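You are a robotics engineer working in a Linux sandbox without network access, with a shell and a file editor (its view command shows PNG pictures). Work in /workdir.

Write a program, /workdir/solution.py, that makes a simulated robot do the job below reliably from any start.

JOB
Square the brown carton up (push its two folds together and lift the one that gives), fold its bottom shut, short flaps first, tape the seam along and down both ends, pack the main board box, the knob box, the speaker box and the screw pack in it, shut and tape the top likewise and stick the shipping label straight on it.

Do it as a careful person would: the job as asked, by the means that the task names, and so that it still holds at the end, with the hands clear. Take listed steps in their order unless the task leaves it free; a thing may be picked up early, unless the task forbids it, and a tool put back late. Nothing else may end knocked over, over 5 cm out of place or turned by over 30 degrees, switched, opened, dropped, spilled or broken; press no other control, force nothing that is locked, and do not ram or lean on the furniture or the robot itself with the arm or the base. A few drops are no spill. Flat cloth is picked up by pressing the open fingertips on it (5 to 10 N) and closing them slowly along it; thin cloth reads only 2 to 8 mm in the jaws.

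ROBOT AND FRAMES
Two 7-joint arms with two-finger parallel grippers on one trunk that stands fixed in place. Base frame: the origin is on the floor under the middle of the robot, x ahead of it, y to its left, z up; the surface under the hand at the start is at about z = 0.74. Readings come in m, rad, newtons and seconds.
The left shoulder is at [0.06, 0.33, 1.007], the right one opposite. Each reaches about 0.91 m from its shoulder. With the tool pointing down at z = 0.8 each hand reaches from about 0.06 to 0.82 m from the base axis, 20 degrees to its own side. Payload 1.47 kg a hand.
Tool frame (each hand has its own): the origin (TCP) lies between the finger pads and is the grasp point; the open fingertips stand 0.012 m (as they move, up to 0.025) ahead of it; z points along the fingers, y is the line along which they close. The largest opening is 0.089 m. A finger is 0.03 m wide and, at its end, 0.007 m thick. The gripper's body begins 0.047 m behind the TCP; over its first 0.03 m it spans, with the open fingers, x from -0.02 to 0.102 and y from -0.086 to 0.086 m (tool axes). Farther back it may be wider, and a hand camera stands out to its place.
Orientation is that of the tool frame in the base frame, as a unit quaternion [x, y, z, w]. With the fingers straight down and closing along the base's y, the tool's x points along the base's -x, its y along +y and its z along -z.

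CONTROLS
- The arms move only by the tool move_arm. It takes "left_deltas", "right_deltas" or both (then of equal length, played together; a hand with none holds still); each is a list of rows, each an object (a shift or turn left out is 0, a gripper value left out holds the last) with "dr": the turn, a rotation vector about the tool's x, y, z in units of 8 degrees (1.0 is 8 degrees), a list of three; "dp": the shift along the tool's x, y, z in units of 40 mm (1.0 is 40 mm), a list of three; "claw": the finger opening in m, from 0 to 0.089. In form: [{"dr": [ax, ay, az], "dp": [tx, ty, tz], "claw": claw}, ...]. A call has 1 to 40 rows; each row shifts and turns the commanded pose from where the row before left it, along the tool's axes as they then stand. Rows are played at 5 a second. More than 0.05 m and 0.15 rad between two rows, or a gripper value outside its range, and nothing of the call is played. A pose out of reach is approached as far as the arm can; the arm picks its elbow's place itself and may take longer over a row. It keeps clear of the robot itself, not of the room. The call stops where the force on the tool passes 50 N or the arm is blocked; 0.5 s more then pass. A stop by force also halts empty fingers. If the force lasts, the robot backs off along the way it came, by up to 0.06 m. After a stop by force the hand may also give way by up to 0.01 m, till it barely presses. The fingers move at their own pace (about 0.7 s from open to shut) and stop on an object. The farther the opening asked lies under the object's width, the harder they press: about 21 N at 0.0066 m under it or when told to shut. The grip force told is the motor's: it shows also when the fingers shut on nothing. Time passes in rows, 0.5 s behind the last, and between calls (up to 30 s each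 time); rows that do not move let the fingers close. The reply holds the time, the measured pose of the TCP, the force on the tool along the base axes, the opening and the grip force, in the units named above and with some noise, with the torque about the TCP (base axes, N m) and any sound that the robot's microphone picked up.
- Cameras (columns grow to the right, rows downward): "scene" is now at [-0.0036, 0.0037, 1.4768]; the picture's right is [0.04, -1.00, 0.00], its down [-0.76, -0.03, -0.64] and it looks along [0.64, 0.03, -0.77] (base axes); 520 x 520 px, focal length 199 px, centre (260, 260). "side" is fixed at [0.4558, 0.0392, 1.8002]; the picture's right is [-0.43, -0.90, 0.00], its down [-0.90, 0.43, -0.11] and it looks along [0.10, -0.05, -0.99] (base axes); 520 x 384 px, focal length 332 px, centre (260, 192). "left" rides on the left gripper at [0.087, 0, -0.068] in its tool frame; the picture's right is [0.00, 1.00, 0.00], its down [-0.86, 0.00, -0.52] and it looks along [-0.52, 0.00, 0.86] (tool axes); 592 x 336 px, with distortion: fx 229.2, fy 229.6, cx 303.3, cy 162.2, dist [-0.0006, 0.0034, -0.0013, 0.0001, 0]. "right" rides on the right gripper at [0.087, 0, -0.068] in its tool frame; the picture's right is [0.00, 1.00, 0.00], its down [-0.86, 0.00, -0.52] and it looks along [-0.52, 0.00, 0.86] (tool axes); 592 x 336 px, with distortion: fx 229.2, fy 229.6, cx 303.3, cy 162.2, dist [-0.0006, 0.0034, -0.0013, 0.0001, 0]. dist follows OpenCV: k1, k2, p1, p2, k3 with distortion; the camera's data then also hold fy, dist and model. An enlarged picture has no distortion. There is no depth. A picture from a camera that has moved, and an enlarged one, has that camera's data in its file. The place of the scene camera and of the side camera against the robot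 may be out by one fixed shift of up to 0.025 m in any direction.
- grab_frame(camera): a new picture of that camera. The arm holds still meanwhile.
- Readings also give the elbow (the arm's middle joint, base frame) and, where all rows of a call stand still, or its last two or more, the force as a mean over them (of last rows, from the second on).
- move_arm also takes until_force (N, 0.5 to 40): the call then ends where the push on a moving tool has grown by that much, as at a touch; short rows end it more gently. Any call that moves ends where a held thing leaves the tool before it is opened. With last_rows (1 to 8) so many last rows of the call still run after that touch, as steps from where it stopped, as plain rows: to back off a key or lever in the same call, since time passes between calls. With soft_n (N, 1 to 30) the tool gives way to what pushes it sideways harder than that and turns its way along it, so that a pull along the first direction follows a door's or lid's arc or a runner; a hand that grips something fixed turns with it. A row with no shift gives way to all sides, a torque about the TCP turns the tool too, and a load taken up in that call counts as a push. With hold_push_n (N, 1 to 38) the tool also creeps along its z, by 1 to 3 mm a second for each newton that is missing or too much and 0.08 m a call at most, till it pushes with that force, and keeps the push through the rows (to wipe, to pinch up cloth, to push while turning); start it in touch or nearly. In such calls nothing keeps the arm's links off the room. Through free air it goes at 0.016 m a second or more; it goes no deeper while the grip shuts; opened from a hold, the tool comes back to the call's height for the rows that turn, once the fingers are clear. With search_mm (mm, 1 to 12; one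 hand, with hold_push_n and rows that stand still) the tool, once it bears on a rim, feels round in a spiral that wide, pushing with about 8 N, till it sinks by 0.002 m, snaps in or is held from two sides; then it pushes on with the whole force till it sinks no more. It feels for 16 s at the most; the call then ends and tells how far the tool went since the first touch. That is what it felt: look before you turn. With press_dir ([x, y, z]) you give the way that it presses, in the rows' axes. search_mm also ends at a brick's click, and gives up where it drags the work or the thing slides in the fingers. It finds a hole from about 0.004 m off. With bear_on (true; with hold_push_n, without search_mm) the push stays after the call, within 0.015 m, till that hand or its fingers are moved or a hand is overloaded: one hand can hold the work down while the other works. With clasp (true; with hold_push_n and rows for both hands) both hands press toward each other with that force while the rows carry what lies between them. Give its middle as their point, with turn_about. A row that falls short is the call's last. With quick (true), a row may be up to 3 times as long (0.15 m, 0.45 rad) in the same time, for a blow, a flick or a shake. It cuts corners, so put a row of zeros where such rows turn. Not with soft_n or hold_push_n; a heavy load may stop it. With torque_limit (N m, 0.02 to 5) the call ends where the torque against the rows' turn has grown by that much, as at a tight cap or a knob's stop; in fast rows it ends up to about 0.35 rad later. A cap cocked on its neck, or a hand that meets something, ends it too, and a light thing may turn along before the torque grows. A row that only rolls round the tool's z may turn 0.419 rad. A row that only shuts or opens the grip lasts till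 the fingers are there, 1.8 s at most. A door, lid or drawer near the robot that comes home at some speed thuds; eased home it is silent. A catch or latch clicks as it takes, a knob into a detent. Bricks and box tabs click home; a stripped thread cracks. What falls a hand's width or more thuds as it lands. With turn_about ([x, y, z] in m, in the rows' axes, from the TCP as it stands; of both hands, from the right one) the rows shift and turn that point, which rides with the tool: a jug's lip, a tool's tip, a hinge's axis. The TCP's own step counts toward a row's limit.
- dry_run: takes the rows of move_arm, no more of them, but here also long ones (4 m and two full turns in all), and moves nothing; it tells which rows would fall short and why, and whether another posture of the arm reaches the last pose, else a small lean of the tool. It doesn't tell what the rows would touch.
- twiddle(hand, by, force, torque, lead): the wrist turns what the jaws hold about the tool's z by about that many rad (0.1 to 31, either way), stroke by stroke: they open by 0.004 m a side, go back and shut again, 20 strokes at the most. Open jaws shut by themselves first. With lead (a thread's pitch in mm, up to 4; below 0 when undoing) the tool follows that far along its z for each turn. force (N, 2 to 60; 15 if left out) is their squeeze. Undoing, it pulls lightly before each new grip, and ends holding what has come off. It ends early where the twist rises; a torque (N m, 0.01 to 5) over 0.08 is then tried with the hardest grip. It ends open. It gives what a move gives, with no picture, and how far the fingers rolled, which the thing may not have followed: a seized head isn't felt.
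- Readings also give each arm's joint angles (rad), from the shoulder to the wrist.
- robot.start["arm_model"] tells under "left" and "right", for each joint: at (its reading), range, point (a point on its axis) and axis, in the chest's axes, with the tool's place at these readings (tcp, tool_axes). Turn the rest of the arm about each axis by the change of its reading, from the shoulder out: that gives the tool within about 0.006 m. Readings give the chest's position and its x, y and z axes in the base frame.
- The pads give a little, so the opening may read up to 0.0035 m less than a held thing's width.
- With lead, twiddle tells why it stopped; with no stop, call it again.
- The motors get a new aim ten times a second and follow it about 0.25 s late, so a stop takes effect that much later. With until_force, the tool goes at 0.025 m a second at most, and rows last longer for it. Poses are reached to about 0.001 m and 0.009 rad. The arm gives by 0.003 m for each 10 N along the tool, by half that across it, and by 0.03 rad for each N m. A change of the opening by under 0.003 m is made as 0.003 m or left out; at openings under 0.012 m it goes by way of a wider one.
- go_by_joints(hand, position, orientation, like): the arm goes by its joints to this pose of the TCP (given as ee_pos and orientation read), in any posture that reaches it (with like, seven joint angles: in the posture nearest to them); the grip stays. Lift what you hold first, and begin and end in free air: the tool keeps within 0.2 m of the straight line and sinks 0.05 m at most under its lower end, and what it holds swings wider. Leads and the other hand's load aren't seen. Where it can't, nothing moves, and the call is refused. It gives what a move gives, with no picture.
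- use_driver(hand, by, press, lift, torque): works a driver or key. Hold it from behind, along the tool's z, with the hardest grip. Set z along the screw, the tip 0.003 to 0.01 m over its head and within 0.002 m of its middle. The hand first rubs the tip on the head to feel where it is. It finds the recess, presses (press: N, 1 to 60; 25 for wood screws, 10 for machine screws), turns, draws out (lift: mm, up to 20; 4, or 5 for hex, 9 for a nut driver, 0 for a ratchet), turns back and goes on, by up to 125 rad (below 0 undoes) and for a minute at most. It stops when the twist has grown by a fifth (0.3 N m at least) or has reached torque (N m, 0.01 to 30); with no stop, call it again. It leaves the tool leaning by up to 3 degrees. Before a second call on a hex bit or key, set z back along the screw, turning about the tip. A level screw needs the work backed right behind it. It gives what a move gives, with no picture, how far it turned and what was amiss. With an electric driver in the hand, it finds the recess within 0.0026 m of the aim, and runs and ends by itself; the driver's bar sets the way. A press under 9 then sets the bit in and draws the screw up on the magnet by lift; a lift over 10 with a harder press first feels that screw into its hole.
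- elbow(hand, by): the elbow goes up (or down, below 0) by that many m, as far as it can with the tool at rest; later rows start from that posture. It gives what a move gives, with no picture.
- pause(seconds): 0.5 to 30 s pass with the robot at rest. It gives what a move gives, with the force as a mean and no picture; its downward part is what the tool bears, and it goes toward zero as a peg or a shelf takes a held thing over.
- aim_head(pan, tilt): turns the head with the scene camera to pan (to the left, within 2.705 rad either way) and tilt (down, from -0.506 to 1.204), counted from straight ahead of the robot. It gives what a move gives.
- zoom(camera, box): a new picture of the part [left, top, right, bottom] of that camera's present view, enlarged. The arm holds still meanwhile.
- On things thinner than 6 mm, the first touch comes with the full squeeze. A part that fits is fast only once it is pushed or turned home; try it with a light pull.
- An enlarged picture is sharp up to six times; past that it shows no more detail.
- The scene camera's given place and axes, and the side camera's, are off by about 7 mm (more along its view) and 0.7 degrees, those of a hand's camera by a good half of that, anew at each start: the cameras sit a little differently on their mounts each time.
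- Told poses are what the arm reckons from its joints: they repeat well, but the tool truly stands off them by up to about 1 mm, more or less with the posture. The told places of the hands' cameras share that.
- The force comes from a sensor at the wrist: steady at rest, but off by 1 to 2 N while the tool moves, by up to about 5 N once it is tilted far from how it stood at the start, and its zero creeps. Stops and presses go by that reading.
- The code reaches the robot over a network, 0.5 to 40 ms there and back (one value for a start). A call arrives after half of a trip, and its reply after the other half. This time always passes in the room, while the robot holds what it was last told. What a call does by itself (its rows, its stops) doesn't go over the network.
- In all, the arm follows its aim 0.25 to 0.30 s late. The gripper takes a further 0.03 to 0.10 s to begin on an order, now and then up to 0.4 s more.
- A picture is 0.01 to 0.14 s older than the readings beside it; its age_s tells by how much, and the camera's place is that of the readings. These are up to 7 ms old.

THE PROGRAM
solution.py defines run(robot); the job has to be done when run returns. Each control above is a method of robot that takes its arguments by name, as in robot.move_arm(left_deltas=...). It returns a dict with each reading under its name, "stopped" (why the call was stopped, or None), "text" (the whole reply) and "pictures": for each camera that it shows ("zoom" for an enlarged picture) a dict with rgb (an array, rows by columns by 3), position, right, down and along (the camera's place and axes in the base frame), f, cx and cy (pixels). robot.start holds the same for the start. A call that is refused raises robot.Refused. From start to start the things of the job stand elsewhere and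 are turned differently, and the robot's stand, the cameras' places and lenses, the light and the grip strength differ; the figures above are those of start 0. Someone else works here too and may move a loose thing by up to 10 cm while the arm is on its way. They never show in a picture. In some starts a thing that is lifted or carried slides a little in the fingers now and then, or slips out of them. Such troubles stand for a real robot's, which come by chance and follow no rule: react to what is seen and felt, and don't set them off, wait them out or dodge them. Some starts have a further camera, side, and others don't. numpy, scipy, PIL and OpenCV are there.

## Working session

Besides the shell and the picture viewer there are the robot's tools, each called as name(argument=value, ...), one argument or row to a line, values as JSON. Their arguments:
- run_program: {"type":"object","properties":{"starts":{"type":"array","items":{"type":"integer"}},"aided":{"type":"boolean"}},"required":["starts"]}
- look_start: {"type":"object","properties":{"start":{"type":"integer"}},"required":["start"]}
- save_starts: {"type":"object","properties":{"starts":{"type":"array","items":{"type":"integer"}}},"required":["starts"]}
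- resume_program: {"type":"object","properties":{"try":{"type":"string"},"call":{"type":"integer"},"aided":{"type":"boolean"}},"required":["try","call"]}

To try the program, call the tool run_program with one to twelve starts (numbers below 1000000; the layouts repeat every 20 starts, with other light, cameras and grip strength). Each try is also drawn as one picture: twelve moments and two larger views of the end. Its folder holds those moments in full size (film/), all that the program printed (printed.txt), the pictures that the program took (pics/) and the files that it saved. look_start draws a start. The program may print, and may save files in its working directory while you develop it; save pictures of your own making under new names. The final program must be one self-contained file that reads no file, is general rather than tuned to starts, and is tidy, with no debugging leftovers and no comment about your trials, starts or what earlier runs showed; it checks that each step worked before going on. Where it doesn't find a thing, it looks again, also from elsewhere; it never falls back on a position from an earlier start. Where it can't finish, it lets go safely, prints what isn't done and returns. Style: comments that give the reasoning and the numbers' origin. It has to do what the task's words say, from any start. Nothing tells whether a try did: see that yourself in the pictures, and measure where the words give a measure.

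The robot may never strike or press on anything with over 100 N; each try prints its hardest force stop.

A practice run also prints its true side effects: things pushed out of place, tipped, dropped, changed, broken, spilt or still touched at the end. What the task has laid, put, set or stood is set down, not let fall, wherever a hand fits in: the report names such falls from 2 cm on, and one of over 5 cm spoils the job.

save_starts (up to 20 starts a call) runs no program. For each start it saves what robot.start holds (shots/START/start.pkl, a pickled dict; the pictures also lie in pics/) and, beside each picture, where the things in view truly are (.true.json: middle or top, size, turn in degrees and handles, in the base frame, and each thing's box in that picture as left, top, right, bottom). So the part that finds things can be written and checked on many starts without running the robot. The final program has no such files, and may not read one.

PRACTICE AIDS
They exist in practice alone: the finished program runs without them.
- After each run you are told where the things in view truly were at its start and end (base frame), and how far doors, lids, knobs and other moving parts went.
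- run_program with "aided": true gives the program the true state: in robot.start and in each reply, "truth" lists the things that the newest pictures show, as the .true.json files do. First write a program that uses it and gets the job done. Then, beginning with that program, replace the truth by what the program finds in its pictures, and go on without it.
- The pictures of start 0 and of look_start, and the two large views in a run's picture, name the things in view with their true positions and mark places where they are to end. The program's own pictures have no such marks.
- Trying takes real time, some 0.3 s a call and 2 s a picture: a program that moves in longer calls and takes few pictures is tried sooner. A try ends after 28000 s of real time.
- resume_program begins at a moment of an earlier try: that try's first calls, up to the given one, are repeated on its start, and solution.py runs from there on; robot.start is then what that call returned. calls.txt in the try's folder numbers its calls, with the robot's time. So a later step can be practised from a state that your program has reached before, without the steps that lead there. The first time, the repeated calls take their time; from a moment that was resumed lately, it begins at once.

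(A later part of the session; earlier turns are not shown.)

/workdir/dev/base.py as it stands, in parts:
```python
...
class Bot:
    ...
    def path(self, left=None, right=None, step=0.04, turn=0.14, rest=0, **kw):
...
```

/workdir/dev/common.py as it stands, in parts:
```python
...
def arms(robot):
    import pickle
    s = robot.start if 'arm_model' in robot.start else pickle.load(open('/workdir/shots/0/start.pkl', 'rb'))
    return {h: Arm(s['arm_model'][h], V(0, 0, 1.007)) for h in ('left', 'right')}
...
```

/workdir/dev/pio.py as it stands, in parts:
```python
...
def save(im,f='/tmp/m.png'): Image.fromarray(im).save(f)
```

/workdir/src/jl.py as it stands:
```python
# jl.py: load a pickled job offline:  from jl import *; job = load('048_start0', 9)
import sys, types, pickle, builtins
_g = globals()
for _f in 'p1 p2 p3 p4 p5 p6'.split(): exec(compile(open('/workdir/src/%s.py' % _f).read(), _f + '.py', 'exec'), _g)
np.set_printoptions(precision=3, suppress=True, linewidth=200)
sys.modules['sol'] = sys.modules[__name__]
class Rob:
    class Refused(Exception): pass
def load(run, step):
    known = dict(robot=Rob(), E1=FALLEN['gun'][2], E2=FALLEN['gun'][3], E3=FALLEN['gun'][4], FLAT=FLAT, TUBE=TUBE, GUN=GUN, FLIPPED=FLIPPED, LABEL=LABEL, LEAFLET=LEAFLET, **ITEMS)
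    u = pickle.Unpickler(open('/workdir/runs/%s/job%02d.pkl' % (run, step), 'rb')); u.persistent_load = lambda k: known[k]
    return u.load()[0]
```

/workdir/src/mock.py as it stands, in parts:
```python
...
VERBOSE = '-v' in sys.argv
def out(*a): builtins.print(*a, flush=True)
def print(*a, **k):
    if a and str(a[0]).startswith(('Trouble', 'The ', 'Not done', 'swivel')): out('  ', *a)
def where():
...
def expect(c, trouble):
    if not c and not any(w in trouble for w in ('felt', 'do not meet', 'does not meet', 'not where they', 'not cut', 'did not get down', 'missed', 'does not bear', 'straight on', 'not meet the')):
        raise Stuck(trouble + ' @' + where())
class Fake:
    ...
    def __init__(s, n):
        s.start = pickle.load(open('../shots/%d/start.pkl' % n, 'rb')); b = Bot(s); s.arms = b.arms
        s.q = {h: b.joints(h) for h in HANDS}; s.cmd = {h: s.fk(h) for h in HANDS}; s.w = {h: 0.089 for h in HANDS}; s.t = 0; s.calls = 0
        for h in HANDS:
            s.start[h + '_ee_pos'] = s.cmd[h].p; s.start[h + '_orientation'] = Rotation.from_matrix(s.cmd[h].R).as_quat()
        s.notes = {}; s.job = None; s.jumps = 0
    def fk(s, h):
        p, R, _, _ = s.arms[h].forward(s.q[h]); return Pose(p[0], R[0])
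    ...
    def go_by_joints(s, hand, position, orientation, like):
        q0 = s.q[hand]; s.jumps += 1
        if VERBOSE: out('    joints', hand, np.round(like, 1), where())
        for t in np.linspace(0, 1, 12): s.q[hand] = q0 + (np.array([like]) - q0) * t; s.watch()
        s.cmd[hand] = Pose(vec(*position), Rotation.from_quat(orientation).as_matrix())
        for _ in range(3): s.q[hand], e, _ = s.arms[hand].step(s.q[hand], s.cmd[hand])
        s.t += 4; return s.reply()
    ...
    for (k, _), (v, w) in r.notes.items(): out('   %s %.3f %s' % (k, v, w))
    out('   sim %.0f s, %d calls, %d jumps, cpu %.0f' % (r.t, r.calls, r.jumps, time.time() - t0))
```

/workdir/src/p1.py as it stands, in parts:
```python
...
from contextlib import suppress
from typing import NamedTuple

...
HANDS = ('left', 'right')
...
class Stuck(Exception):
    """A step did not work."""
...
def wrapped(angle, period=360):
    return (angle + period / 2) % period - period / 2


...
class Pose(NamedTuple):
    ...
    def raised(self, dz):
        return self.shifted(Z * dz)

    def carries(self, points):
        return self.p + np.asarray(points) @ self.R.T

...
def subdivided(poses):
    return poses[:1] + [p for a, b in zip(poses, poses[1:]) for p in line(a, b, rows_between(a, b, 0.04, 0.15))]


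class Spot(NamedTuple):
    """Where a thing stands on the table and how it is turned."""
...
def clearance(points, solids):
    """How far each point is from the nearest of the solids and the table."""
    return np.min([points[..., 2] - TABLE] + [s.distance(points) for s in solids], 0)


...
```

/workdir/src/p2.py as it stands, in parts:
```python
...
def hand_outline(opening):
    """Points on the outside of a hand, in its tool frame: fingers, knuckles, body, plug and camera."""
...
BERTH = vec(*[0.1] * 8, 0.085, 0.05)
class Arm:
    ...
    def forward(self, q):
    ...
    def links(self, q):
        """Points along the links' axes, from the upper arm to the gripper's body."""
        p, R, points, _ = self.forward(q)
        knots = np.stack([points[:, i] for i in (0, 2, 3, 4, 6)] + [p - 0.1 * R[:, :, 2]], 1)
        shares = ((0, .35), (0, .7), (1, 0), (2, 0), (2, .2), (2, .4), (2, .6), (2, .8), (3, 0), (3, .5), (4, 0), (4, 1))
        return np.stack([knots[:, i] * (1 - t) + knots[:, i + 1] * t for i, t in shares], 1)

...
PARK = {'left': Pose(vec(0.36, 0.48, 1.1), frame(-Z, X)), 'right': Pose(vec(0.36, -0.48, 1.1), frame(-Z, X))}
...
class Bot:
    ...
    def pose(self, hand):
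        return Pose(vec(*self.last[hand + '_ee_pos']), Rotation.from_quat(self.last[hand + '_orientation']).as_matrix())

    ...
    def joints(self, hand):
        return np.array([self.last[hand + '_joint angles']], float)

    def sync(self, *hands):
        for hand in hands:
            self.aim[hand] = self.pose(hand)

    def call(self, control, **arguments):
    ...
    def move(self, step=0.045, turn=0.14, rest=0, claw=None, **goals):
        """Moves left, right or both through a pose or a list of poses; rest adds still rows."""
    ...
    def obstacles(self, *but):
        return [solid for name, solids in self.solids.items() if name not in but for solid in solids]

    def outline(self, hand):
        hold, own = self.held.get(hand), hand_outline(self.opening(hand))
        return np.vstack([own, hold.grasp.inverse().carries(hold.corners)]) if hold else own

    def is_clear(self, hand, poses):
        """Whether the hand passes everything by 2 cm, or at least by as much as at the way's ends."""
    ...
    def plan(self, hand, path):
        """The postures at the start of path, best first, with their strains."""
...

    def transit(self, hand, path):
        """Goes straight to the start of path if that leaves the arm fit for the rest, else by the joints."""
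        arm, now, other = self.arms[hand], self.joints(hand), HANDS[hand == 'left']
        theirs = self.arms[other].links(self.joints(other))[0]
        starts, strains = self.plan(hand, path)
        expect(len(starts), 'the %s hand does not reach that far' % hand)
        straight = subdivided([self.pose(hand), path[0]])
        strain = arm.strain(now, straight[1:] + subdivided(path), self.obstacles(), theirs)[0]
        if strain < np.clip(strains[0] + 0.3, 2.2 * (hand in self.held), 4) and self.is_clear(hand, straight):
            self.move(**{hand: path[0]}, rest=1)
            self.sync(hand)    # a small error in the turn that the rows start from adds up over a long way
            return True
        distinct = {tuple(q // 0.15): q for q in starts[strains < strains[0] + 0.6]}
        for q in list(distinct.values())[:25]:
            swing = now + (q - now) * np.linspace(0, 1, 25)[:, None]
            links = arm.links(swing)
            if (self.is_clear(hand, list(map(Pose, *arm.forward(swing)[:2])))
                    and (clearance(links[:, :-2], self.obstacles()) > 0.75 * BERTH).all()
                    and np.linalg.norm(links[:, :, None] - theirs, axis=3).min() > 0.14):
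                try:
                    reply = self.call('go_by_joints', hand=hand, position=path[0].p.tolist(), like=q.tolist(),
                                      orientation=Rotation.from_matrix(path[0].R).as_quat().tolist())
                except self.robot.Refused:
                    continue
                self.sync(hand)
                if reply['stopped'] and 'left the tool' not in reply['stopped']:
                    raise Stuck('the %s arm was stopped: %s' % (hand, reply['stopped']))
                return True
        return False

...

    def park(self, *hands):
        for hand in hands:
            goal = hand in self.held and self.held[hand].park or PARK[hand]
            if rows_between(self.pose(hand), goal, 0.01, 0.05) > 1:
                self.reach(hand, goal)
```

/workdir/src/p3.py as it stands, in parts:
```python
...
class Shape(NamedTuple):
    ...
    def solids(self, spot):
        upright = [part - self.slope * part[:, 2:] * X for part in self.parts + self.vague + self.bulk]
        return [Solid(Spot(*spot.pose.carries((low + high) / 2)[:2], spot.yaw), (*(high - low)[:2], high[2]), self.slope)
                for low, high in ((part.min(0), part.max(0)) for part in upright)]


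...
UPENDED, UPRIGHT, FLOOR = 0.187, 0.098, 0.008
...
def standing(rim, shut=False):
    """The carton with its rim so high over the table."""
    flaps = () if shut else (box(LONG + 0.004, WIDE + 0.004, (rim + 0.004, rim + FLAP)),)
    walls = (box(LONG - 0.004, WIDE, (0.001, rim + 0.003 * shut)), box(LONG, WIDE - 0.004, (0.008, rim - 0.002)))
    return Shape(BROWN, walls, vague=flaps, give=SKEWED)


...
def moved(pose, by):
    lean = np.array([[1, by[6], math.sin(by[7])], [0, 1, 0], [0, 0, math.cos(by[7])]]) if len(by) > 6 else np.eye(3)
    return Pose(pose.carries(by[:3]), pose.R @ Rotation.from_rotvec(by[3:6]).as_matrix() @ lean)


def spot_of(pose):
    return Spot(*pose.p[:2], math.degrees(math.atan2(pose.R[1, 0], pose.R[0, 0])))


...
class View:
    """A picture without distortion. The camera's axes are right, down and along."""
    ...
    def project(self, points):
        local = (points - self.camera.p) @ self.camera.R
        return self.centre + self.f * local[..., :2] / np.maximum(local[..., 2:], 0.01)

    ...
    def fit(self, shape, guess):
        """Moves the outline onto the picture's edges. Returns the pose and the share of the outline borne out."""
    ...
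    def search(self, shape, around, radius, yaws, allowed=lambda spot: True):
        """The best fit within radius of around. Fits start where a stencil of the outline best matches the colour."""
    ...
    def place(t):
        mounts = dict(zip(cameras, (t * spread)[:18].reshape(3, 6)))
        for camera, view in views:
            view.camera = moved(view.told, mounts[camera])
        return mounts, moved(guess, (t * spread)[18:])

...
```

View /tmp/m.png

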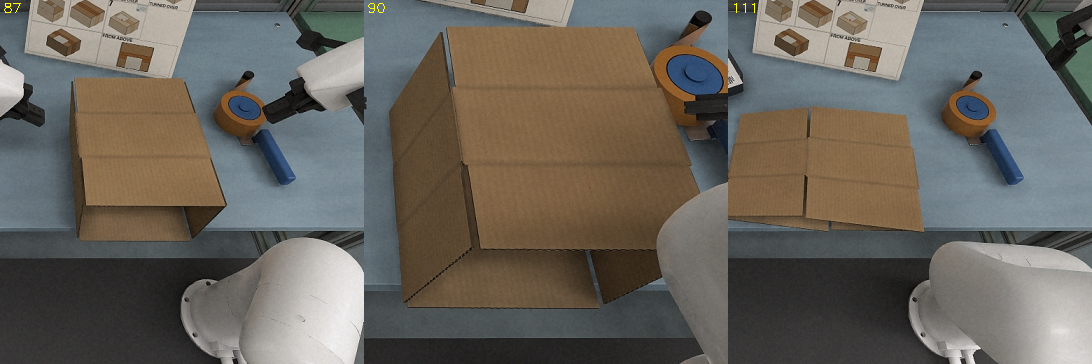

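```bash
cd /workdir/src; cat > /tmp/t5.py <<'EOF'
import sys; sys.path.insert(0,'/workdir/src')
from jl import *
job = load('061_start15', 3); bot, scene = job.bot, job.scene
print(scene.spots['carton'], bot.solids['carton'], job.across)
arm = bot.arms['right']
q0 = bot.joints('right'); q1 = np.array([[-1.34, -0.506, 0.396, 2.665, 0.918, 1.609, 0.031]]); q2 = np.array([[-1.258, -0.223, 0.515, 2.833, 1.079, 1.204, -0.195]])
for t in np.linspace(0, 1, 11):
    q = q0 + (q1 - q0) * t; l = arm.links(q)[0]; p, R, pts, ax = arm.forward(q)
    print(round(t, 1), clearance(l, bot.solids['carton']).round(2), p[0], clearance(Pose(p[0], R[0]).carries(hand_outline(0)), bot.solids['carton']).min().round(3))
for q in (q1, q2):
    print(arm.forward(q)[2][0]); print(clearance(arm.links(q)[0], bot.solids['carton']).round(3))
arm = bot.arms['left']
q0 = bot.joints('left'); q1 = np.array([[0.644, -0.377, 0.325, 2.655, 1.922, 0.223, 0.508]])
for t in np.linspace(0, 1, 11):
    q = q0 + (q1 - q0) * t; l = arm.links(q)[0]; p, R, pts, ax = arm.forward(q)
    print(round(t, 1), clearance(l, bot.solids['carton']).round(2), p[0], clearance(Pose(p[0], R[0]).carries(hand_outline(0)), bot.solids['carton']).min().round(3))
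EOF
OMP_NUM_THREADS=1 python3 /tmp/t5.py; python3 - <<'EOF'
import pickle
for n in (87, 90):
    d = pickle.load(open('/workdir/runs/061_start15/v%03d.pkl' % n, 'rb'))
    for t in d['truth']:
        if 'carton' in t['name']: print(n, t['name'], t.get('centre'), t.get('yaw'), t.get('tilt'), t.get('now'))
EOF
python3 - <<'EOF'
from PIL import Image
ims=[Image.open('/workdir/runs/061_start15/film/%s.png'%n) for n in ('06_160s','07_188s')]
W=sum(i.width for i in ims); m=Image.new('RGB',(W,ims[0].height)); x=0
for i in ims: m.paste(i,(x,0)); x+=i.width
m.save('/tmp/m.png'); print(m.size)
EOF
```

```text
Spot(x=np.float64(0.3373420436124758), y=np.float64(-0.21096197482294055), yaw=89.01639304454072) [Solid(spot=Spot(x=np.float64(0.3373420436124758), y=np.float64(-0.21096197482294055), yaw=89.01639304454072), size=(np.float64(0.22999999999999998), np.float64(0.28), np.float64(0.187)), slope=0), Solid(spot=Spot(x=np.float64(0.3373420436124758), y=np.float64(-0.21096197482294055), yaw=89.01639304454072), size=(np.float64(0.238), np.float64(0.264), np.float64(0.183)), slope=0)] Spot(x=0.47, y=-0.135, yaw=90)
0.0 [0.24 0.32 0.34 0.36 0.38 0.36 0.35 0.35 0.36 0.31 0.26 0.21] [ 0.335 -0.413  1.002] 0.09
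0.1 [0.25 0.33 0.36 0.39 0.4  0.38 0.37 0.37 0.39 0.34 0.29 0.24] [ 0.306 -0.421  1.037] 0.119
0.2 [0.26 0.35 0.38 0.42 0.41 0.39 0.38 0.38 0.4  0.35 0.31 0.26] [ 0.283 -0.416  1.059] 0.134
0.3 [0.26 0.36 0.4  0.44 0.42 0.4  0.38 0.38 0.4  0.35 0.31 0.26] [ 0.269 -0.404  1.07 ] 0.137
0.4 [0.26 0.36 0.43 0.45 0.42 0.39 0.38 0.38 0.39 0.35 0.3  0.26] [ 0.265 -0.39   1.069] 0.13
0.5 [0.26 0.36 0.45 0.45 0.41 0.39 0.37 0.37 0.38 0.34 0.29 0.24] [ 0.27  -0.378  1.06 ] 0.118
0.6 [0.25 0.35 0.43 0.44 0.4  0.38 0.36 0.36 0.37 0.32 0.27 0.22] [ 0.28  -0.371  1.044] 0.1
0.7 [0.25 0.34 0.42 0.42 0.39 0.36 0.34 0.34 0.35 0.3  0.25 0.2 ] [ 0.292 -0.369  1.023] 0.08
0.8 [0.24 0.32 0.4  0.41 0.37 0.35 0.32 0.32 0.33 0.28 0.23 0.19] [ 0.306 -0.373  1.   ] 0.062
0.9 [0.23 0.31 0.39 0.39 0.36 0.33 0.31 0.3  0.31 0.26 0.22 0.17] [ 0.32  -0.381  0.977] 0.048
1.0 [0.22 0.3  0.38 0.39 0.35 0.32 0.29 0.29 0.29 0.25 0.21 0.16] [ 0.332 -0.394  0.957] 0.044
[[ 0.06  -0.33   1.007]
 [ 0.06  -0.33   1.007]
 [ 0.028 -0.192  1.263]
 [ 0.057 -0.228  1.287]
 [ 0.214 -0.513  1.153]
 [ 0.214 -0.513  1.153]
 [ 0.277 -0.499  1.048]]
[0.225 0.305 0.377 0.386 0.35  0.316 0.293 0.285 0.294 0.251 0.211 0.165]
[[ 0.06  -0.33   1.007]
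 [ 0.06  -0.33   1.007]
 [ 0.04  -0.268  1.293]
 [ 0.079 -0.303  1.303]
 [ 0.229 -0.483  1.042]
 [ 0.229 -0.483  1.042]
 [ 0.277 -0.468  0.929]]
[0.23  0.318 0.398 0.394 0.335 0.282 0.238 0.208 0.195 0.16  0.139 0.104]
0.0 [0.36 0.44 0.52 0.54 0.51 0.48 0.46 0.42 0.36 0.31 0.26 0.21] [0.34  0.003 0.985] 0.088
0.1 [0.36 0.45 0.53 0.55 0.51 0.47 0.44 0.38 0.32 0.27 0.22 0.18] [ 0.324 -0.009  0.932] 0.059
0.2 [0.36 0.46 0.54 0.55 0.51 0.46 0.42 0.35 0.29 0.24 0.2  0.16] [ 0.309 -0.01   0.881] 0.057
0.3 [0.37 0.47 0.55 0.55 0.5  0.45 0.39 0.33 0.27 0.22 0.19 0.15] [ 0.3   -0.003  0.84 ] 0.062
0.4 [0.37 0.47 0.56 0.56 0.5  0.43 0.37 0.31 0.25 0.21 0.19 0.15] [0.299 0.009 0.811] 0.043
0.5 [0.37 0.47 0.56 0.55 0.48 0.42 0.36 0.3  0.24 0.21 0.18 0.14] [0.306 0.019 0.8  ] 0.031
0.6 [0.37 0.47 0.56 0.55 0.48 0.41 0.35 0.29 0.24 0.21 0.19 0.15] [0.32  0.024 0.806] 0.037
0.7 [0.37 0.47 0.56 0.55 0.48 0.42 0.36 0.3  0.24 0.21 0.2  0.17] [0.334 0.022 0.829] 0.06
0.8 [0.37 0.47 0.55 0.56 0.5  0.43 0.37 0.31 0.25 0.22 0.2  0.16] [0.343 0.012 0.865] 0.077
0.9 [0.37 0.46 0.55 0.56 0.52 0.45 0.39 0.33 0.27 0.23 0.21 0.16] [ 0.345 -0.001  0.91 ] 0.063
1.0 [0.36 0.46 0.54 0.56 0.52 0.48 0.41 0.35 0.29 0.26 0.22 0.18] [ 0.338 -0.015  0.957] 0.055
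87 brown carton [0.336, -0.209, 0.742] -90.0 0 None
87 brown carton inside None -90.0 None None
87 brown carton left wall [0.337, -0.087, 0.833] None None 93.5
87 brown carton right wall [0.335, -0.32, 0.834] None None 93.5
87 brown carton left top flap [0.427, -0.087, 0.833] None None 0.0
87 brown carton left bottom flap [0.247, -0.086, 0.833] None None 0.0
87 brown carton back wall [0.336, -0.198, 0.925] None None 86.5
87 brown carton right bottom flap [0.245, -0.32, 0.833] None None -0.0
87 brown carton right top flap [0.425, -0.321, 0.833] None None 0.0
87 brown carton back top flap [0.43, -0.198, 0.925] None None 0.0
87 brown carton back bottom flap [0.242, -0.197, 0.925] None None 0.0
90 brown carton [0.336, -0.209, 0.742] -90.0 0 None
90 brown carton inside None -90.0 None None
90 brown carton back wall [0.336, -0.257, 0.919] None None 105.4
90 brown carton right bottom flap [0.245, -0.349, 0.83] None None -0.0
90 brown carton left wall [0.336, -0.116, 0.831] None None 74.6
90 brown carton right top flap [0.425, -0.35, 0.83] None None 0.0
90 brown carton back bottom flap [0.242, -0.256, 0.919] None None 0.0
90 brown carton back top flap [0.429, -0.257, 0.919] None None 0.0
90 brown carton left top flap [0.426, -0.116, 0.831] None None 0.0
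90 brown carton left bottom flap [0.246, -0.116, 0.831] None None 0.0
(1280, 400)
```

View /tmp/m.png

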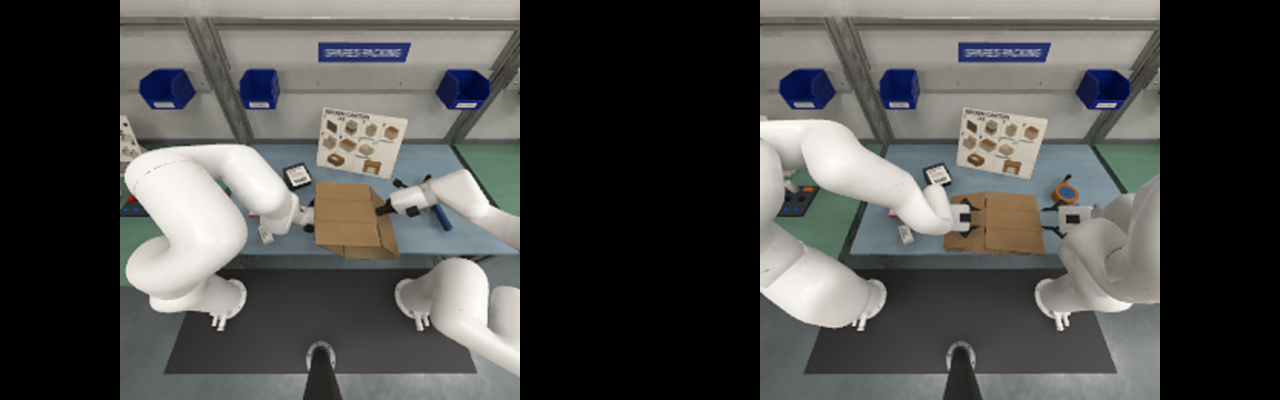

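```bash
cd /workdir/src; cat > /tmp/t6.py <<'EOF'
import sys, re, glob; sys.path.insert(0,'/workdir/src')
from jl import *
job = load('061_start15', 3); bot = job.bot
rows = []
for d in sorted(glob.glob('/workdir/runs/061_*')):
    last = {}; t0 = 0; head = None
    for l in open(d + '/replies.txt'):
        m = re.match(r'(\d+) t=([\d.]+) (\S+) (.*)', l)
        if m:
            n, t, fr, rest = int(m[1]), float(m[2]), m[3], m[4]; dt = t - t0; t0 = t; gj = "'hand'" in rest and 'transit' in fr; continue
        m = re.match(r'\s+(left|right) .*joint=(\[.*?\])', l)
        if m:
            h, q = m[1], np.array([eval(m[2])])
            if gj and h in last:
                arm = bot.arms[h]; sw = last[h] + (q - last[h]) * np.linspace(0, 1, 41)[:, None]
                p = arm.forward(sw)[0]; sink = min(p[0, 2], p[-1, 2]) - p[:, 2].min()
                ab = p[-1] - p[0]; tt = np.clip((p - p[0]) @ ab / max(ab @ ab, 1e-9), 0, 1); off = np.linalg.norm(p - p[0] - tt[:, None] * ab, axis=1).max()
                rows.append((d[-7:], n, h, '/'.join(fr.split('/')[:-2]), abs(q - last[h]).max(), dt, sink, off, min(p[0, 2], p[-1, 2])))
            last[h] = q
bad = [r for r in rows if r[6] > 0.05 or r[7] > 0.2]
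print(len(rows), len(bad))
for r in bad: print('%s %d %s %s dq %.1f dt %.1f sink %.2f off %.2f z %.2f' % r)
good = np.array([r[4:6] for r in rows if r not in bad]); print(np.percentile(good[:, 1] / good[:, 0], (1, 10, 25, 50, 75, 90)))
EOF
OMP_NUM_THREADS=1 python3 /tmp/t6.py
```

```text
222 44
start15 10 left look_round/survey/calibrate dq 2.4 dt 7.0 sink 0.09 off 0.17 z 0.98
start15 17 right look_round/survey/calibrate dq 2.7 dt 4.5 sink 0.00 off 0.35 z 0.98
start15 20 right look_round/survey/calibrate dq 2.6 dt 4.0 sink 0.00 off 0.27 z 0.98
start15 88 left tip_up/carry/approach dq 2.4 dt 6.0 sink 0.16 off 0.16 z 0.96
start21 197 left run/tape/park dq 1.9 dt 3.2 sink 0.11 off 0.16 z 1.04
start21 269 left pack/contains/overlook dq 2.1 dt 3.5 sink 0.00 off 0.21 z 0.97
start21 327 left pack/contains/overlook dq 2.1 dt 4.0 sink 0.00 off 0.20 z 0.97
start21 465 left run/tape/park dq 1.8 dt 3.9 sink 0.10 off 0.18 z 0.95
start21 483 left <module>/run/peel_label dq 1.6 dt 3.5 sink 0.07 off 0.08 z 0.93
start21 513 left <module>/run/peel_label dq 2.2 dt 4.1 sink 0.11 off 0.12 z 0.93
start22 214 left run/tape/park dq 1.9 dt 3.5 sink 0.11 off 0.16 z 1.04
start22 500 left run/tape/park dq 1.8 dt 3.0 sink 0.09 off 0.18 z 0.95
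start25 215 left run/tape/park dq 1.9 dt 3.4 sink 0.10 off 0.16 z 1.04
start25 482 left run/tape/park dq 1.7 dt 3.0 sink 0.09 off 0.19 z 0.95
start25 500 left <module>/run/peel_label dq 1.0 dt 2.8 sink 0.06 off 0.06 z 0.93
start26 20 right look_round/survey/calibrate dq 2.9 dt 4.4 sink 0.15 off 0.15 z 0.98
start26 23 right survey/calibrate/park dq 2.3 dt 4.2 sink 0.11 off 0.13 z 1.01
start26 232 left run/tape/park dq 2.0 dt 3.3 sink 0.11 off 0.16 z 1.04
start26 516 left run/tape/park dq 1.8 dt 3.4 sink 0.12 off 0.20 z 0.95
_start3 217 left run/let_go/park dq 1.9 dt 3.2 sink 0.14 off 0.18 z 1.04
_start3 315 left run/let_go/park dq 2.0 dt 3.4 sink 0.11 off 0.16 z 1.04
_start3 399 left run/let_go/park dq 2.1 dt 3.5 sink 0.10 off 0.15 z 1.04
start30 17 right look_round/survey/calibrate dq 2.9 dt 4.3 sink 0.00 off 0.31 z 0.98
start30 20 right look_round/survey/calibrate dq 2.9 dt 4.3 sink 0.00 off 0.24 z 0.98
start30 537 left run/tape/park dq 1.8 dt 3.1 sink 0.11 off 0.19 z 0.95
start31 17 right look_round/survey/calibrate dq 2.5 dt 4.2 sink 0.00 off 0.22 z 0.98
start31 20 right look_round/survey/calibrate dq 2.8 dt 4.5 sink 0.00 off 0.23 z 0.98
start31 229 left run/tape/park dq 2.0 dt 3.4 sink 0.07 off 0.14 z 1.04
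start31 338 left <lambda>/pack/take dq 2.1 dt 5.8 sink 0.07 off 0.10 z 0.90
start31 495 left run/tape/park dq 1.6 dt 3.1 sink 0.09 off 0.19 z 0.95
start31 528 left <module>/run/peel_label dq 1.2 dt 2.8 sink 0.05 off 0.06 z 0.93
start31 543 left <module>/run/peel_label dq 1.2 dt 2.8 sink 0.05 off 0.06 z 0.93
start36 231 left run/tape/park dq 1.9 dt 3.4 sink 0.12 off 0.17 z 1.04
start38 213 left run/tape/park dq 2.0 dt 3.4 sink 0.10 off 0.16 z 1.04
_start7 20 right look_round/survey/calibrate dq 2.8 dt 4.2 sink 0.07 off 0.08 z 0.98
_start7 215 left run/tape/park dq 2.0 dt 3.3 sink 0.06 off 0.14 z 1.04
_start7 285 left pack/contains/overlook dq 2.2 dt 3.7 sink 0.00 off 0.21 z 0.97
_start7 551 left run/tape/park dq 1.7 dt 3.0 sink 0.09 off 0.18 z 0.95
_start9 17 right look_round/survey/calibrate dq 2.6 dt 5.3 sink 0.00 off 0.23 z 0.98
_start9 20 right look_round/survey/calibrate dq 2.9 dt 4.6 sink 0.00 off 0.23 z 0.98
_start9 197 left run/tape/park dq 1.9 dt 3.3 sink 0.09 off 0.16 z 1.04
_start9 467 left run/tape/park dq 1.7 dt 3.0 sink 0.09 off 0.18 z 0.95
_start9 525 left lay_label/approach/park dq 3.5 dt 7.0 sink 0.00 off 0.40 z 0.95
_start9 891 left run/lay_label/approach dq 2.0 dt 4.6 sink 0.00 off 0.24 z 0.95
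[1.369 1.557 1.688 1.962 3.114 3.756]
```

```bash
cd /workdir/src; cat > /tmp/e3.py <<'EOF'
s = open('/workdir/src/p2.py').read()
a = s.index('    def transit(self, hand, path):'); b = s.index('    def park(self, *hands):')
s = s[:a] + '''    def can_swing(self, hand, q):
        """Whether the even turn of all joints to posture q is clear. If it takes the tool far off the straight line,
        go_by_joints takes a way of its own instead, which is safe only on the spot where the hand parks."""
        arm, now, other = self.arms[hand], self.joints(hand), HANDS[hand == 'left']
        swing = now + (q - now) * np.linspace(0, 1, 25)[:, None]
        (p, R, _, _), links = arm.forward(swing), arm.links(swing)
        stray = np.linalg.norm(p[:, None] - np.linspace(p[0], p[-1], 25), axis=2).min(1).max()
        even = stray < 0.19 and p[:, 2].min() > p[[0, -1], 2].min() - 0.045
        return ((even or abs(p[[0, -1]] - PARK[hand].p).max() < 0.02) and self.is_clear(hand, list(map(Pose, p, R)))
                and (clearance(links[:, :-2], self.obstacles()) > 0.75 * BERTH).all()
                and np.linalg.norm(links[:, :, None] - self.arms[other].links(self.joints(other))[0], axis=3).min() > 0.14)

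    def transit(self, hand, path, most=3):
        """Goes straight to the start of path if that leaves the arm fit for the rest, else by the joints."""
        arm, other = self.arms[hand], HANDS[hand == 'left']
        starts, strains = self.plan(hand, path)
        if strains[0] > most:
            return False
        straight = subdivided([self.pose(hand), path[0]])
        strain = arm.strain(self.joints(hand), straight[1:] + subdivided(path), self.obstacles(),
                            self.arms[other].links(self.joints(other))[0])[0]
        if strain < np.clip(strains[0] + 0.3, 2.2 * (hand in self.held), 4) and self.is_clear(hand, straight):
            self.move(**{hand: path[0]}, rest=1)
            self.sync(hand)    # a small error in the turn that the rows start from adds up over a long way
            return True
        distinct = {tuple(q // 0.15): q for q in starts[strains < strains[0] + 0.6]}
        for q in islice((q for q in distinct.values() if self.can_swing(hand, q)), 8):
            with suppress(self.robot.Refused):
                reply = self.call('go_by_joints', hand=hand, position=path[0].p.tolist(), like=q.tolist(),
                                  orientation=Rotation.from_matrix(path[0].R).as_quat().tolist())
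                self.sync(hand)
                if reply['stopped'] and 'left the tool' not in reply['stopped']:
                    raise Stuck('the %s arm was stopped: %s' % (hand, reply['stopped']))
                return True
        return False

    def reach(self, hand, *path):
        """Brings a free hand to the first pose, in a posture from which it can follow the others.
        Where there is no direct way, it leaves and arrives higher up, or goes by its parking place."""
        self.sync(hand)
        now, goal, home, least = self.pose(hand), path[0], PARK[hand], self.plan(hand, list(path))[1][0]
        expect(least < np.inf, 'the %s hand does not reach that far' % hand)
        leads = [[], [goal.raised(0.1)], [Pose(home.p, goal.R), goal.raised(0.05)]]
        for via in (now, now.raised(0.1), Pose(home.p, now.R), home):
            for lead in leads if via is now or self.transit(hand, [via]) else ():
                if self.is_clear(hand, subdivided(lead + [goal])) and self.transit(hand, [*lead, *path], max(least + 0.5, 2)):
                    if lead:
                        self.move(**{hand: lead[1:] + [goal]}, rest=1)
                        self.sync(hand)
                    return
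        raise Stuck('the %s hand finds no clear way' % hand)

''' + s[b:]
open('/workdir/src/p2.py', 'w').write(s)
s = open('/workdir/src/p1.py').read()
s = s.replace("from typing import", "from itertools import islice\nfrom typing import")
open('/workdir/src/p1.py', 'w').write(s)
s = open('/workdir/src/mock.py').read()
s = s.replace("if VERBOSE: out('    joints'", "if np.linalg.norm(s.fk(hand).p - position) < 0.02: s.spins += 1\n        if VERBOSE: out('    joints'").replace("s.jumps = 0", "s.jumps = s.spins = 0").replace("%d jumps, cpu %.0f' % (r.t, r.calls, r.jumps,", "%d jumps, %d spins, cpu %.0f' % (r.t, r.calls, r.jumps, r.spins,").replace(", 'swivel')", ")")
open('/workdir/src/mock.py', 'w').write(s)
EOF
python3 /tmp/e3.py; (OMP_NUM_THREADS=1 python3 mock.py 15 0 1 2 3 4 5 6 7 8 > /tmp/ma.txt 2>&1 &) ; (OMP_NUM_THREADS=1 python3 mock.py 9 10 11 12 13 14 16 17 18 19 > /tmp/mb.txt 2>&1 &); cd ../runs;  grep -v "REFUSED\|held\|joints" 061_start36/log.txt | cut -c1-220 | sed -n '/^#14/,$p' | head -50
```

```text
#14 pack the screw pack: call 362 t=735 cpu=99
  look 364 carton scene [ 0.47  -0.141 90.153] 0.99 err -1.0 2.1 0.2 ([0.379, -0.143, 0.79], 90.0, 90) ftf=0.1 ltf=-0.0 lw=88.8
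  look 366 screw pack scene [  0.542   0.046 -75.448] 0.98 err 0.3 1.5 -1.4 
  look 366 screw pack scene [  0.542   0.046 -75.448] 0.98 err 0.3 1.5 -1.4 
  look 371 screw pack left [  0.541   0.043 -78.117] 0.80 err -0.6 -0.6 -4.1 
contains screw pack 134.84 129.68
#15 fold the short flaps of the top in: call 389 t=785 cpu=103
  look 390 carton scene [  0.469  -0.208 143.501] 0.99 err -2.3 -65.0 53.5 ([0.379, -0.143, 0.79], 90.0, 90) btf=-0.1 bw=91.2 fbf=90.0 ftf=0.1 ltf=-0.0 lw=88.8 rbf=89.7 rtf=0.0 rw=88.8
  NOT STANDING 393 carton
  look 395 carton scene [  0.492  -0.169 178.363] 0.91 err 20.9 -26.3 88.4 ([0.379, -0.143, 0.79], 90.0, 90) ftf=0.1 ltf=-0.0 lw=88.8
TROUBLE call 395 the carton has been moved run/fold_short_flaps/swing/approach/expect
  look 400 carton scene [  0.489  -0.14  191.724] 0.75 err 18.3 2.8 -78.3 ([0.379, -0.143, 0.79], 90.0, 90) ftf=0.1 ltf=-0.0 lw=88.8
  NOT STANDING 402 carton
  look 404 carton scene [  0.492  -0.116 180.863] 0.91 err 20.8 27.4 -89.1 ([0.379, -0.143, 0.79], 90.0, 90) ftf=0.1 ltf=-0.0 lw=88.8
TROUBLE call 404 the carton has been moved run/fold_short_flaps/swing/approach/expect
  look 409 carton scene [  0.492  -0.116 180.889] 0.91 err 20.7 27.3 -89.1 ([0.379, -0.143, 0.79], 90.0, 90) ftf=0.1 ltf=-0.0 lw=88.8
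  look 418 carton scene [ 0.436 -0.136 88.965] 0.98 err -1.2 0.3 -0.0 ([0.345, -0.135, 0.79], 89.0, 90) btf=-0.1 bw=91.2 fbf=90.0 ftf=-1.5 lbf=89.7 ltf=-0.0 lw=88.8 rtf=0.0 rw=88.8
TROUBLE call 418 the carton did not follow the hand run/fold_short_flaps/swing/expect
GAVE UP
END call 425 t=835 cpu=110 ([0.345, -0.135, 0.79], 89.0, 90) btf=-0.1 ftf=-1.5 ltf=-0.0 lw=88.8
```

```bash
cd /workdir/src; cat > /tmp/t7.py <<'EOF'
import sys; sys.path.insert(0,'/workdir/src')
from jl import *
def getview(run, n, job):
    d = pickle.load(open('/workdir/runs/%s/v%03d.pkl' % (run, n), 'rb')); pic = dict(d['pic']); pic['rgb'] = cv2.imdecode(pic['rgb'], 1)
    v = View(pic); v.camera = moved(v.told, job.scene.mounts[d['camera']]); v.colours -= job.scene.tints[d['camera']]
    return v, pic['rgb'], d
if __name__ == '__main__':
    job = load('061_start36', 15); scene = job.scene; sh = standing(UPRIGHT); ims = []
    for n, spots in ((390, [Spot(.47, -.141, 90), Spot(.469, -.208, 143.5)]), (395, [Spot(.47, -.141, 90), Spot(.492, -.169, 178.4)])):
        v, rgb, d = getview('061_start36', n, job); im = rgb[..., ::-1].copy()
        for sp, col in zip(spots, ((0, 255, 0), (0, 0, 255))):
            pose, share = v.fit(sh, sp.pose); loc, _ = v.outline(sh, pose); print(n, spot_of(pose), share, len(loc))
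            for u in v.project(pose.carries(loc)): cv2.circle(im, tuple(map(int, u)), 2, col, -1)
        ims.append(im)
    cv2.imwrite('/tmp/m.png', np.hstack(ims))
EOF
OMP_NUM_THREADS=1 python3 /tmp/t7.py
```

```text
390 Spot(x=np.float64(0.4700314478979082), y=np.float64(-0.14246953237237878), yaw=90.05925501769772) 0.9833333333333333 60
390 Spot(x=np.float64(0.4917487505781441), y=np.float64(-0.1662280661376226), yaw=179.85934263509387) 0.6886792452830188 111
395 Spot(x=np.float64(0.4702221800792612), y=np.float64(-0.1428019566824008), yaw=90.05729521507217) 0.9833333333333333 60
395 Spot(x=np.float64(0.49181481116950965), y=np.float64(-0.16586322777394982), yaw=-179.98705328867587) 0.6576576576576577 111
```

View /tmp/m.png

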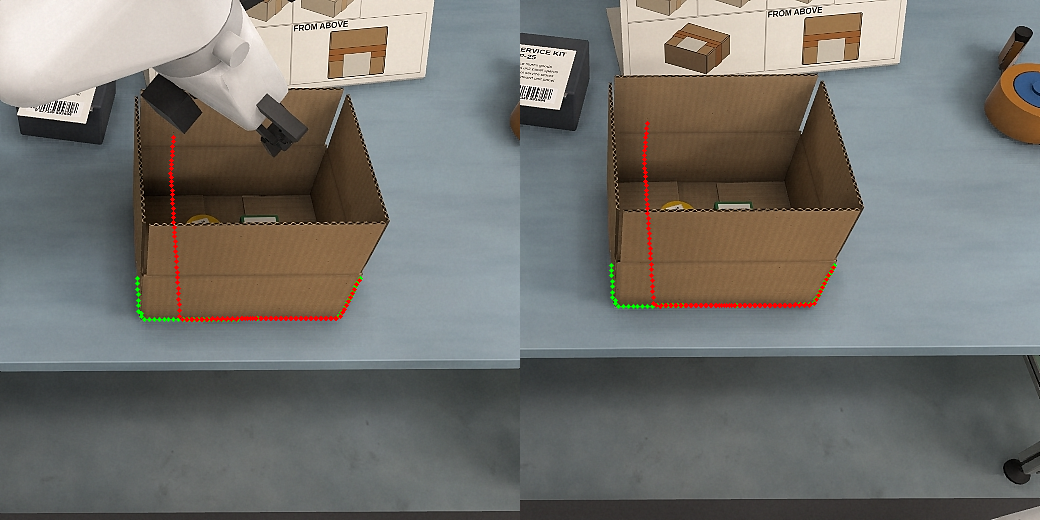

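```bash
cd /workdir/src; cp /tmp/t7.py gv.py; cat > /tmp/t8.py <<'EOF'
import sys; sys.path.insert(0,'/workdir/src')
from gv import *
job = load('061_start36', 15); scene = job.scene; sh = standing(UPRIGHT); ims = []
_fit = View.fit
def fit(self, shape, guess):
    r = _fit(self, shape, guess); print('   ', np.round(spot_of(guess), 2), '->', np.round(spot_of(r[0]), 3), round(r[1], 3), 'skew %.2f' % (r[0].R[:, 0] @ r[0].R[:, 1]), len(self.outline(shape, r[0])[0])); return r
View.fit = fit
for n, around in ((390, scene.spots['carton']), (395, Spot(.469, -.208, 143.5))):
    v, rgb, d = getview('061_start36', n, job); im = rgb[..., ::-1].copy()
    pose, share = v.search(sh, around, 0.12, around.yaw + np.arange(-45, 46, 10), lambda s: abs(wrapped(s.yaw - around.yaw, 180)) < 55)
    loc, _ = v.outline(sh, pose); print(n, spot_of(pose), share, len(loc))
    for u in v.project(pose.carries(loc)): cv2.circle(im, tuple(map(int, u)), 2, (0, 0, 255), -1)
    ims.append(im)
cv2.imwrite('/tmp/m.png', np.hstack(ims))
EOF
OMP_NUM_THREADS=1 python3 /tmp/t8.py; cat /tmp/ma.txt /tmp/mb.txt
```

```text
    [ 0.45 -0.05 45.15] -> [ 0.454 -0.047 45.153] 0.012 skew 0.00 84
    [ 0.41 -0.23 55.15] -> [ 0.398 -0.23  62.398] 0.015 skew -0.00 65
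    [  0.5   -0.23 135.15] -> [  0.469  -0.208 143.501] 0.989 skew -0.74 118
    [  0.36  -0.05 115.15] -> [  0.369  -0.032 119.068] 0.011 skew 0.00 89
    [ 0.38 -0.14 95.15] -> [ 0.389 -0.144 92.761] 0.204 skew -0.00 93
    [ 0.47 -0.14 95.15] -> [ 0.47  -0.141 90.141] 0.987 skew -0.02 79
    [ 0.47 -0.14 90.15] -> [ 0.47  -0.142 90.064] 0.983 skew -0.00 60
390 Spot(x=np.float64(0.4687180990575409), y=np.float64(-0.20801592950889802), yaw=143.50064137962335) 0.9894736842105263 118
    [   0.41   -0.22 -171.5 ] -> [   0.407   -0.223 -171.607] 0.022 skew -0.00 89
    [   0.5    -0.22 -171.5 ] -> [   0.492   -0.211 -179.655] 0.446 skew 0.00 112
    [  0.56  -0.13 178.5 ] -> [   0.562   -0.114 -179.354] 0.101 skew 0.00 79
    [ 0.38 -0.13 98.5 ] -> [ 0.39  -0.144 92.809] 0.215 skew -0.00 93
    [   0.47   -0.13 -171.5 ] -> [   0.492   -0.116 -179.14 ] 0.913 skew 0.01 103
    [  0.47  -0.21 143.5 ] -> [  0.492  -0.166 179.932] 0.658 skew -0.00 111
395 Spot(x=np.float64(0.49177539754026456), y=np.float64(-0.11571724252153856), yaw=-179.1397963225993) 0.912621359223301 103
== layout 15
Traceback (most recent call last):
  File "/workdir/src/mock.py", line 158, in <module>
    try: run(r)
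         ~~~^^^
  File "p6.py", line 9, in run
    step()
    ~~~~^^
  File "p5.py", line 417, in make_room
    self.move_aside(name)
    ~~~~~~~~~~~~~~~^^^^^^
  File "/workdir/src/mock.py", line 130, in aside
    a = self.scene.spots[name]; _aside(self, name); out('   aside', name, np.round(a, 2), '->', np.round(self.scene.spots[name], 2))
                                ~~~~~~^^^^^^^^^^^^
  File "p5.py", line 443, in move_aside
    self.set_down(hand, target)
    ~~~~~~~~~~~~~^^^^^^^^^^^^^^
  File "p5.py", line 221, in set_down
    name, grasp, width, _ = bot.held[hand]
    ^^^^^^^^^^^^^^^^^^^^^
ValueError: too many values to unpack (expected 4)

   sim 50 s, 16 calls, 5 jumps, 0 spins, cpu 17
== layout 0
== layout 9
Traceback (most recent call last):
  File "/workdir/src/mock.py", line 158, in <module>
    try: run(r)
         ~~~^^^
  File "p6.py", line 9, in run
    step()
    ~~~~^^
  File "p5.py", line 162, in <lambda>
    ('put the tape gun down', lambda: self.put_gun(self.gun_rest)),
                                      ~~~~~~~~~~~~^^^^^^^^^^^^^^^
  File "p5.py", line 243, in put_gun
    self.move_gun(spot)
    ~~~~~~~~~~~~~^^^^^^
  File "p5.py", line 261, in move_gun
    self.set_down('right', goal)
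    ~~~~~~~~~~~~~^^^^^^^^^^^^^^^
  File "p5.py", line 221, in set_down
    name, grasp, width, _ = bot.held[hand]
    ^^^^^^^^^^^^^^^^^^^^^
ValueError: too many values to unpack (expected 4)

   hand-hand 0.016 fold_last_flap:689
   strain right -2.722 tape:710/run_gun:749
   hand-hand 0.018 tape:710/run_gun:779/bear:762
   sim 404 s, 180 calls, 10 jumps, 0 spins, cpu 30
== layout 10
```

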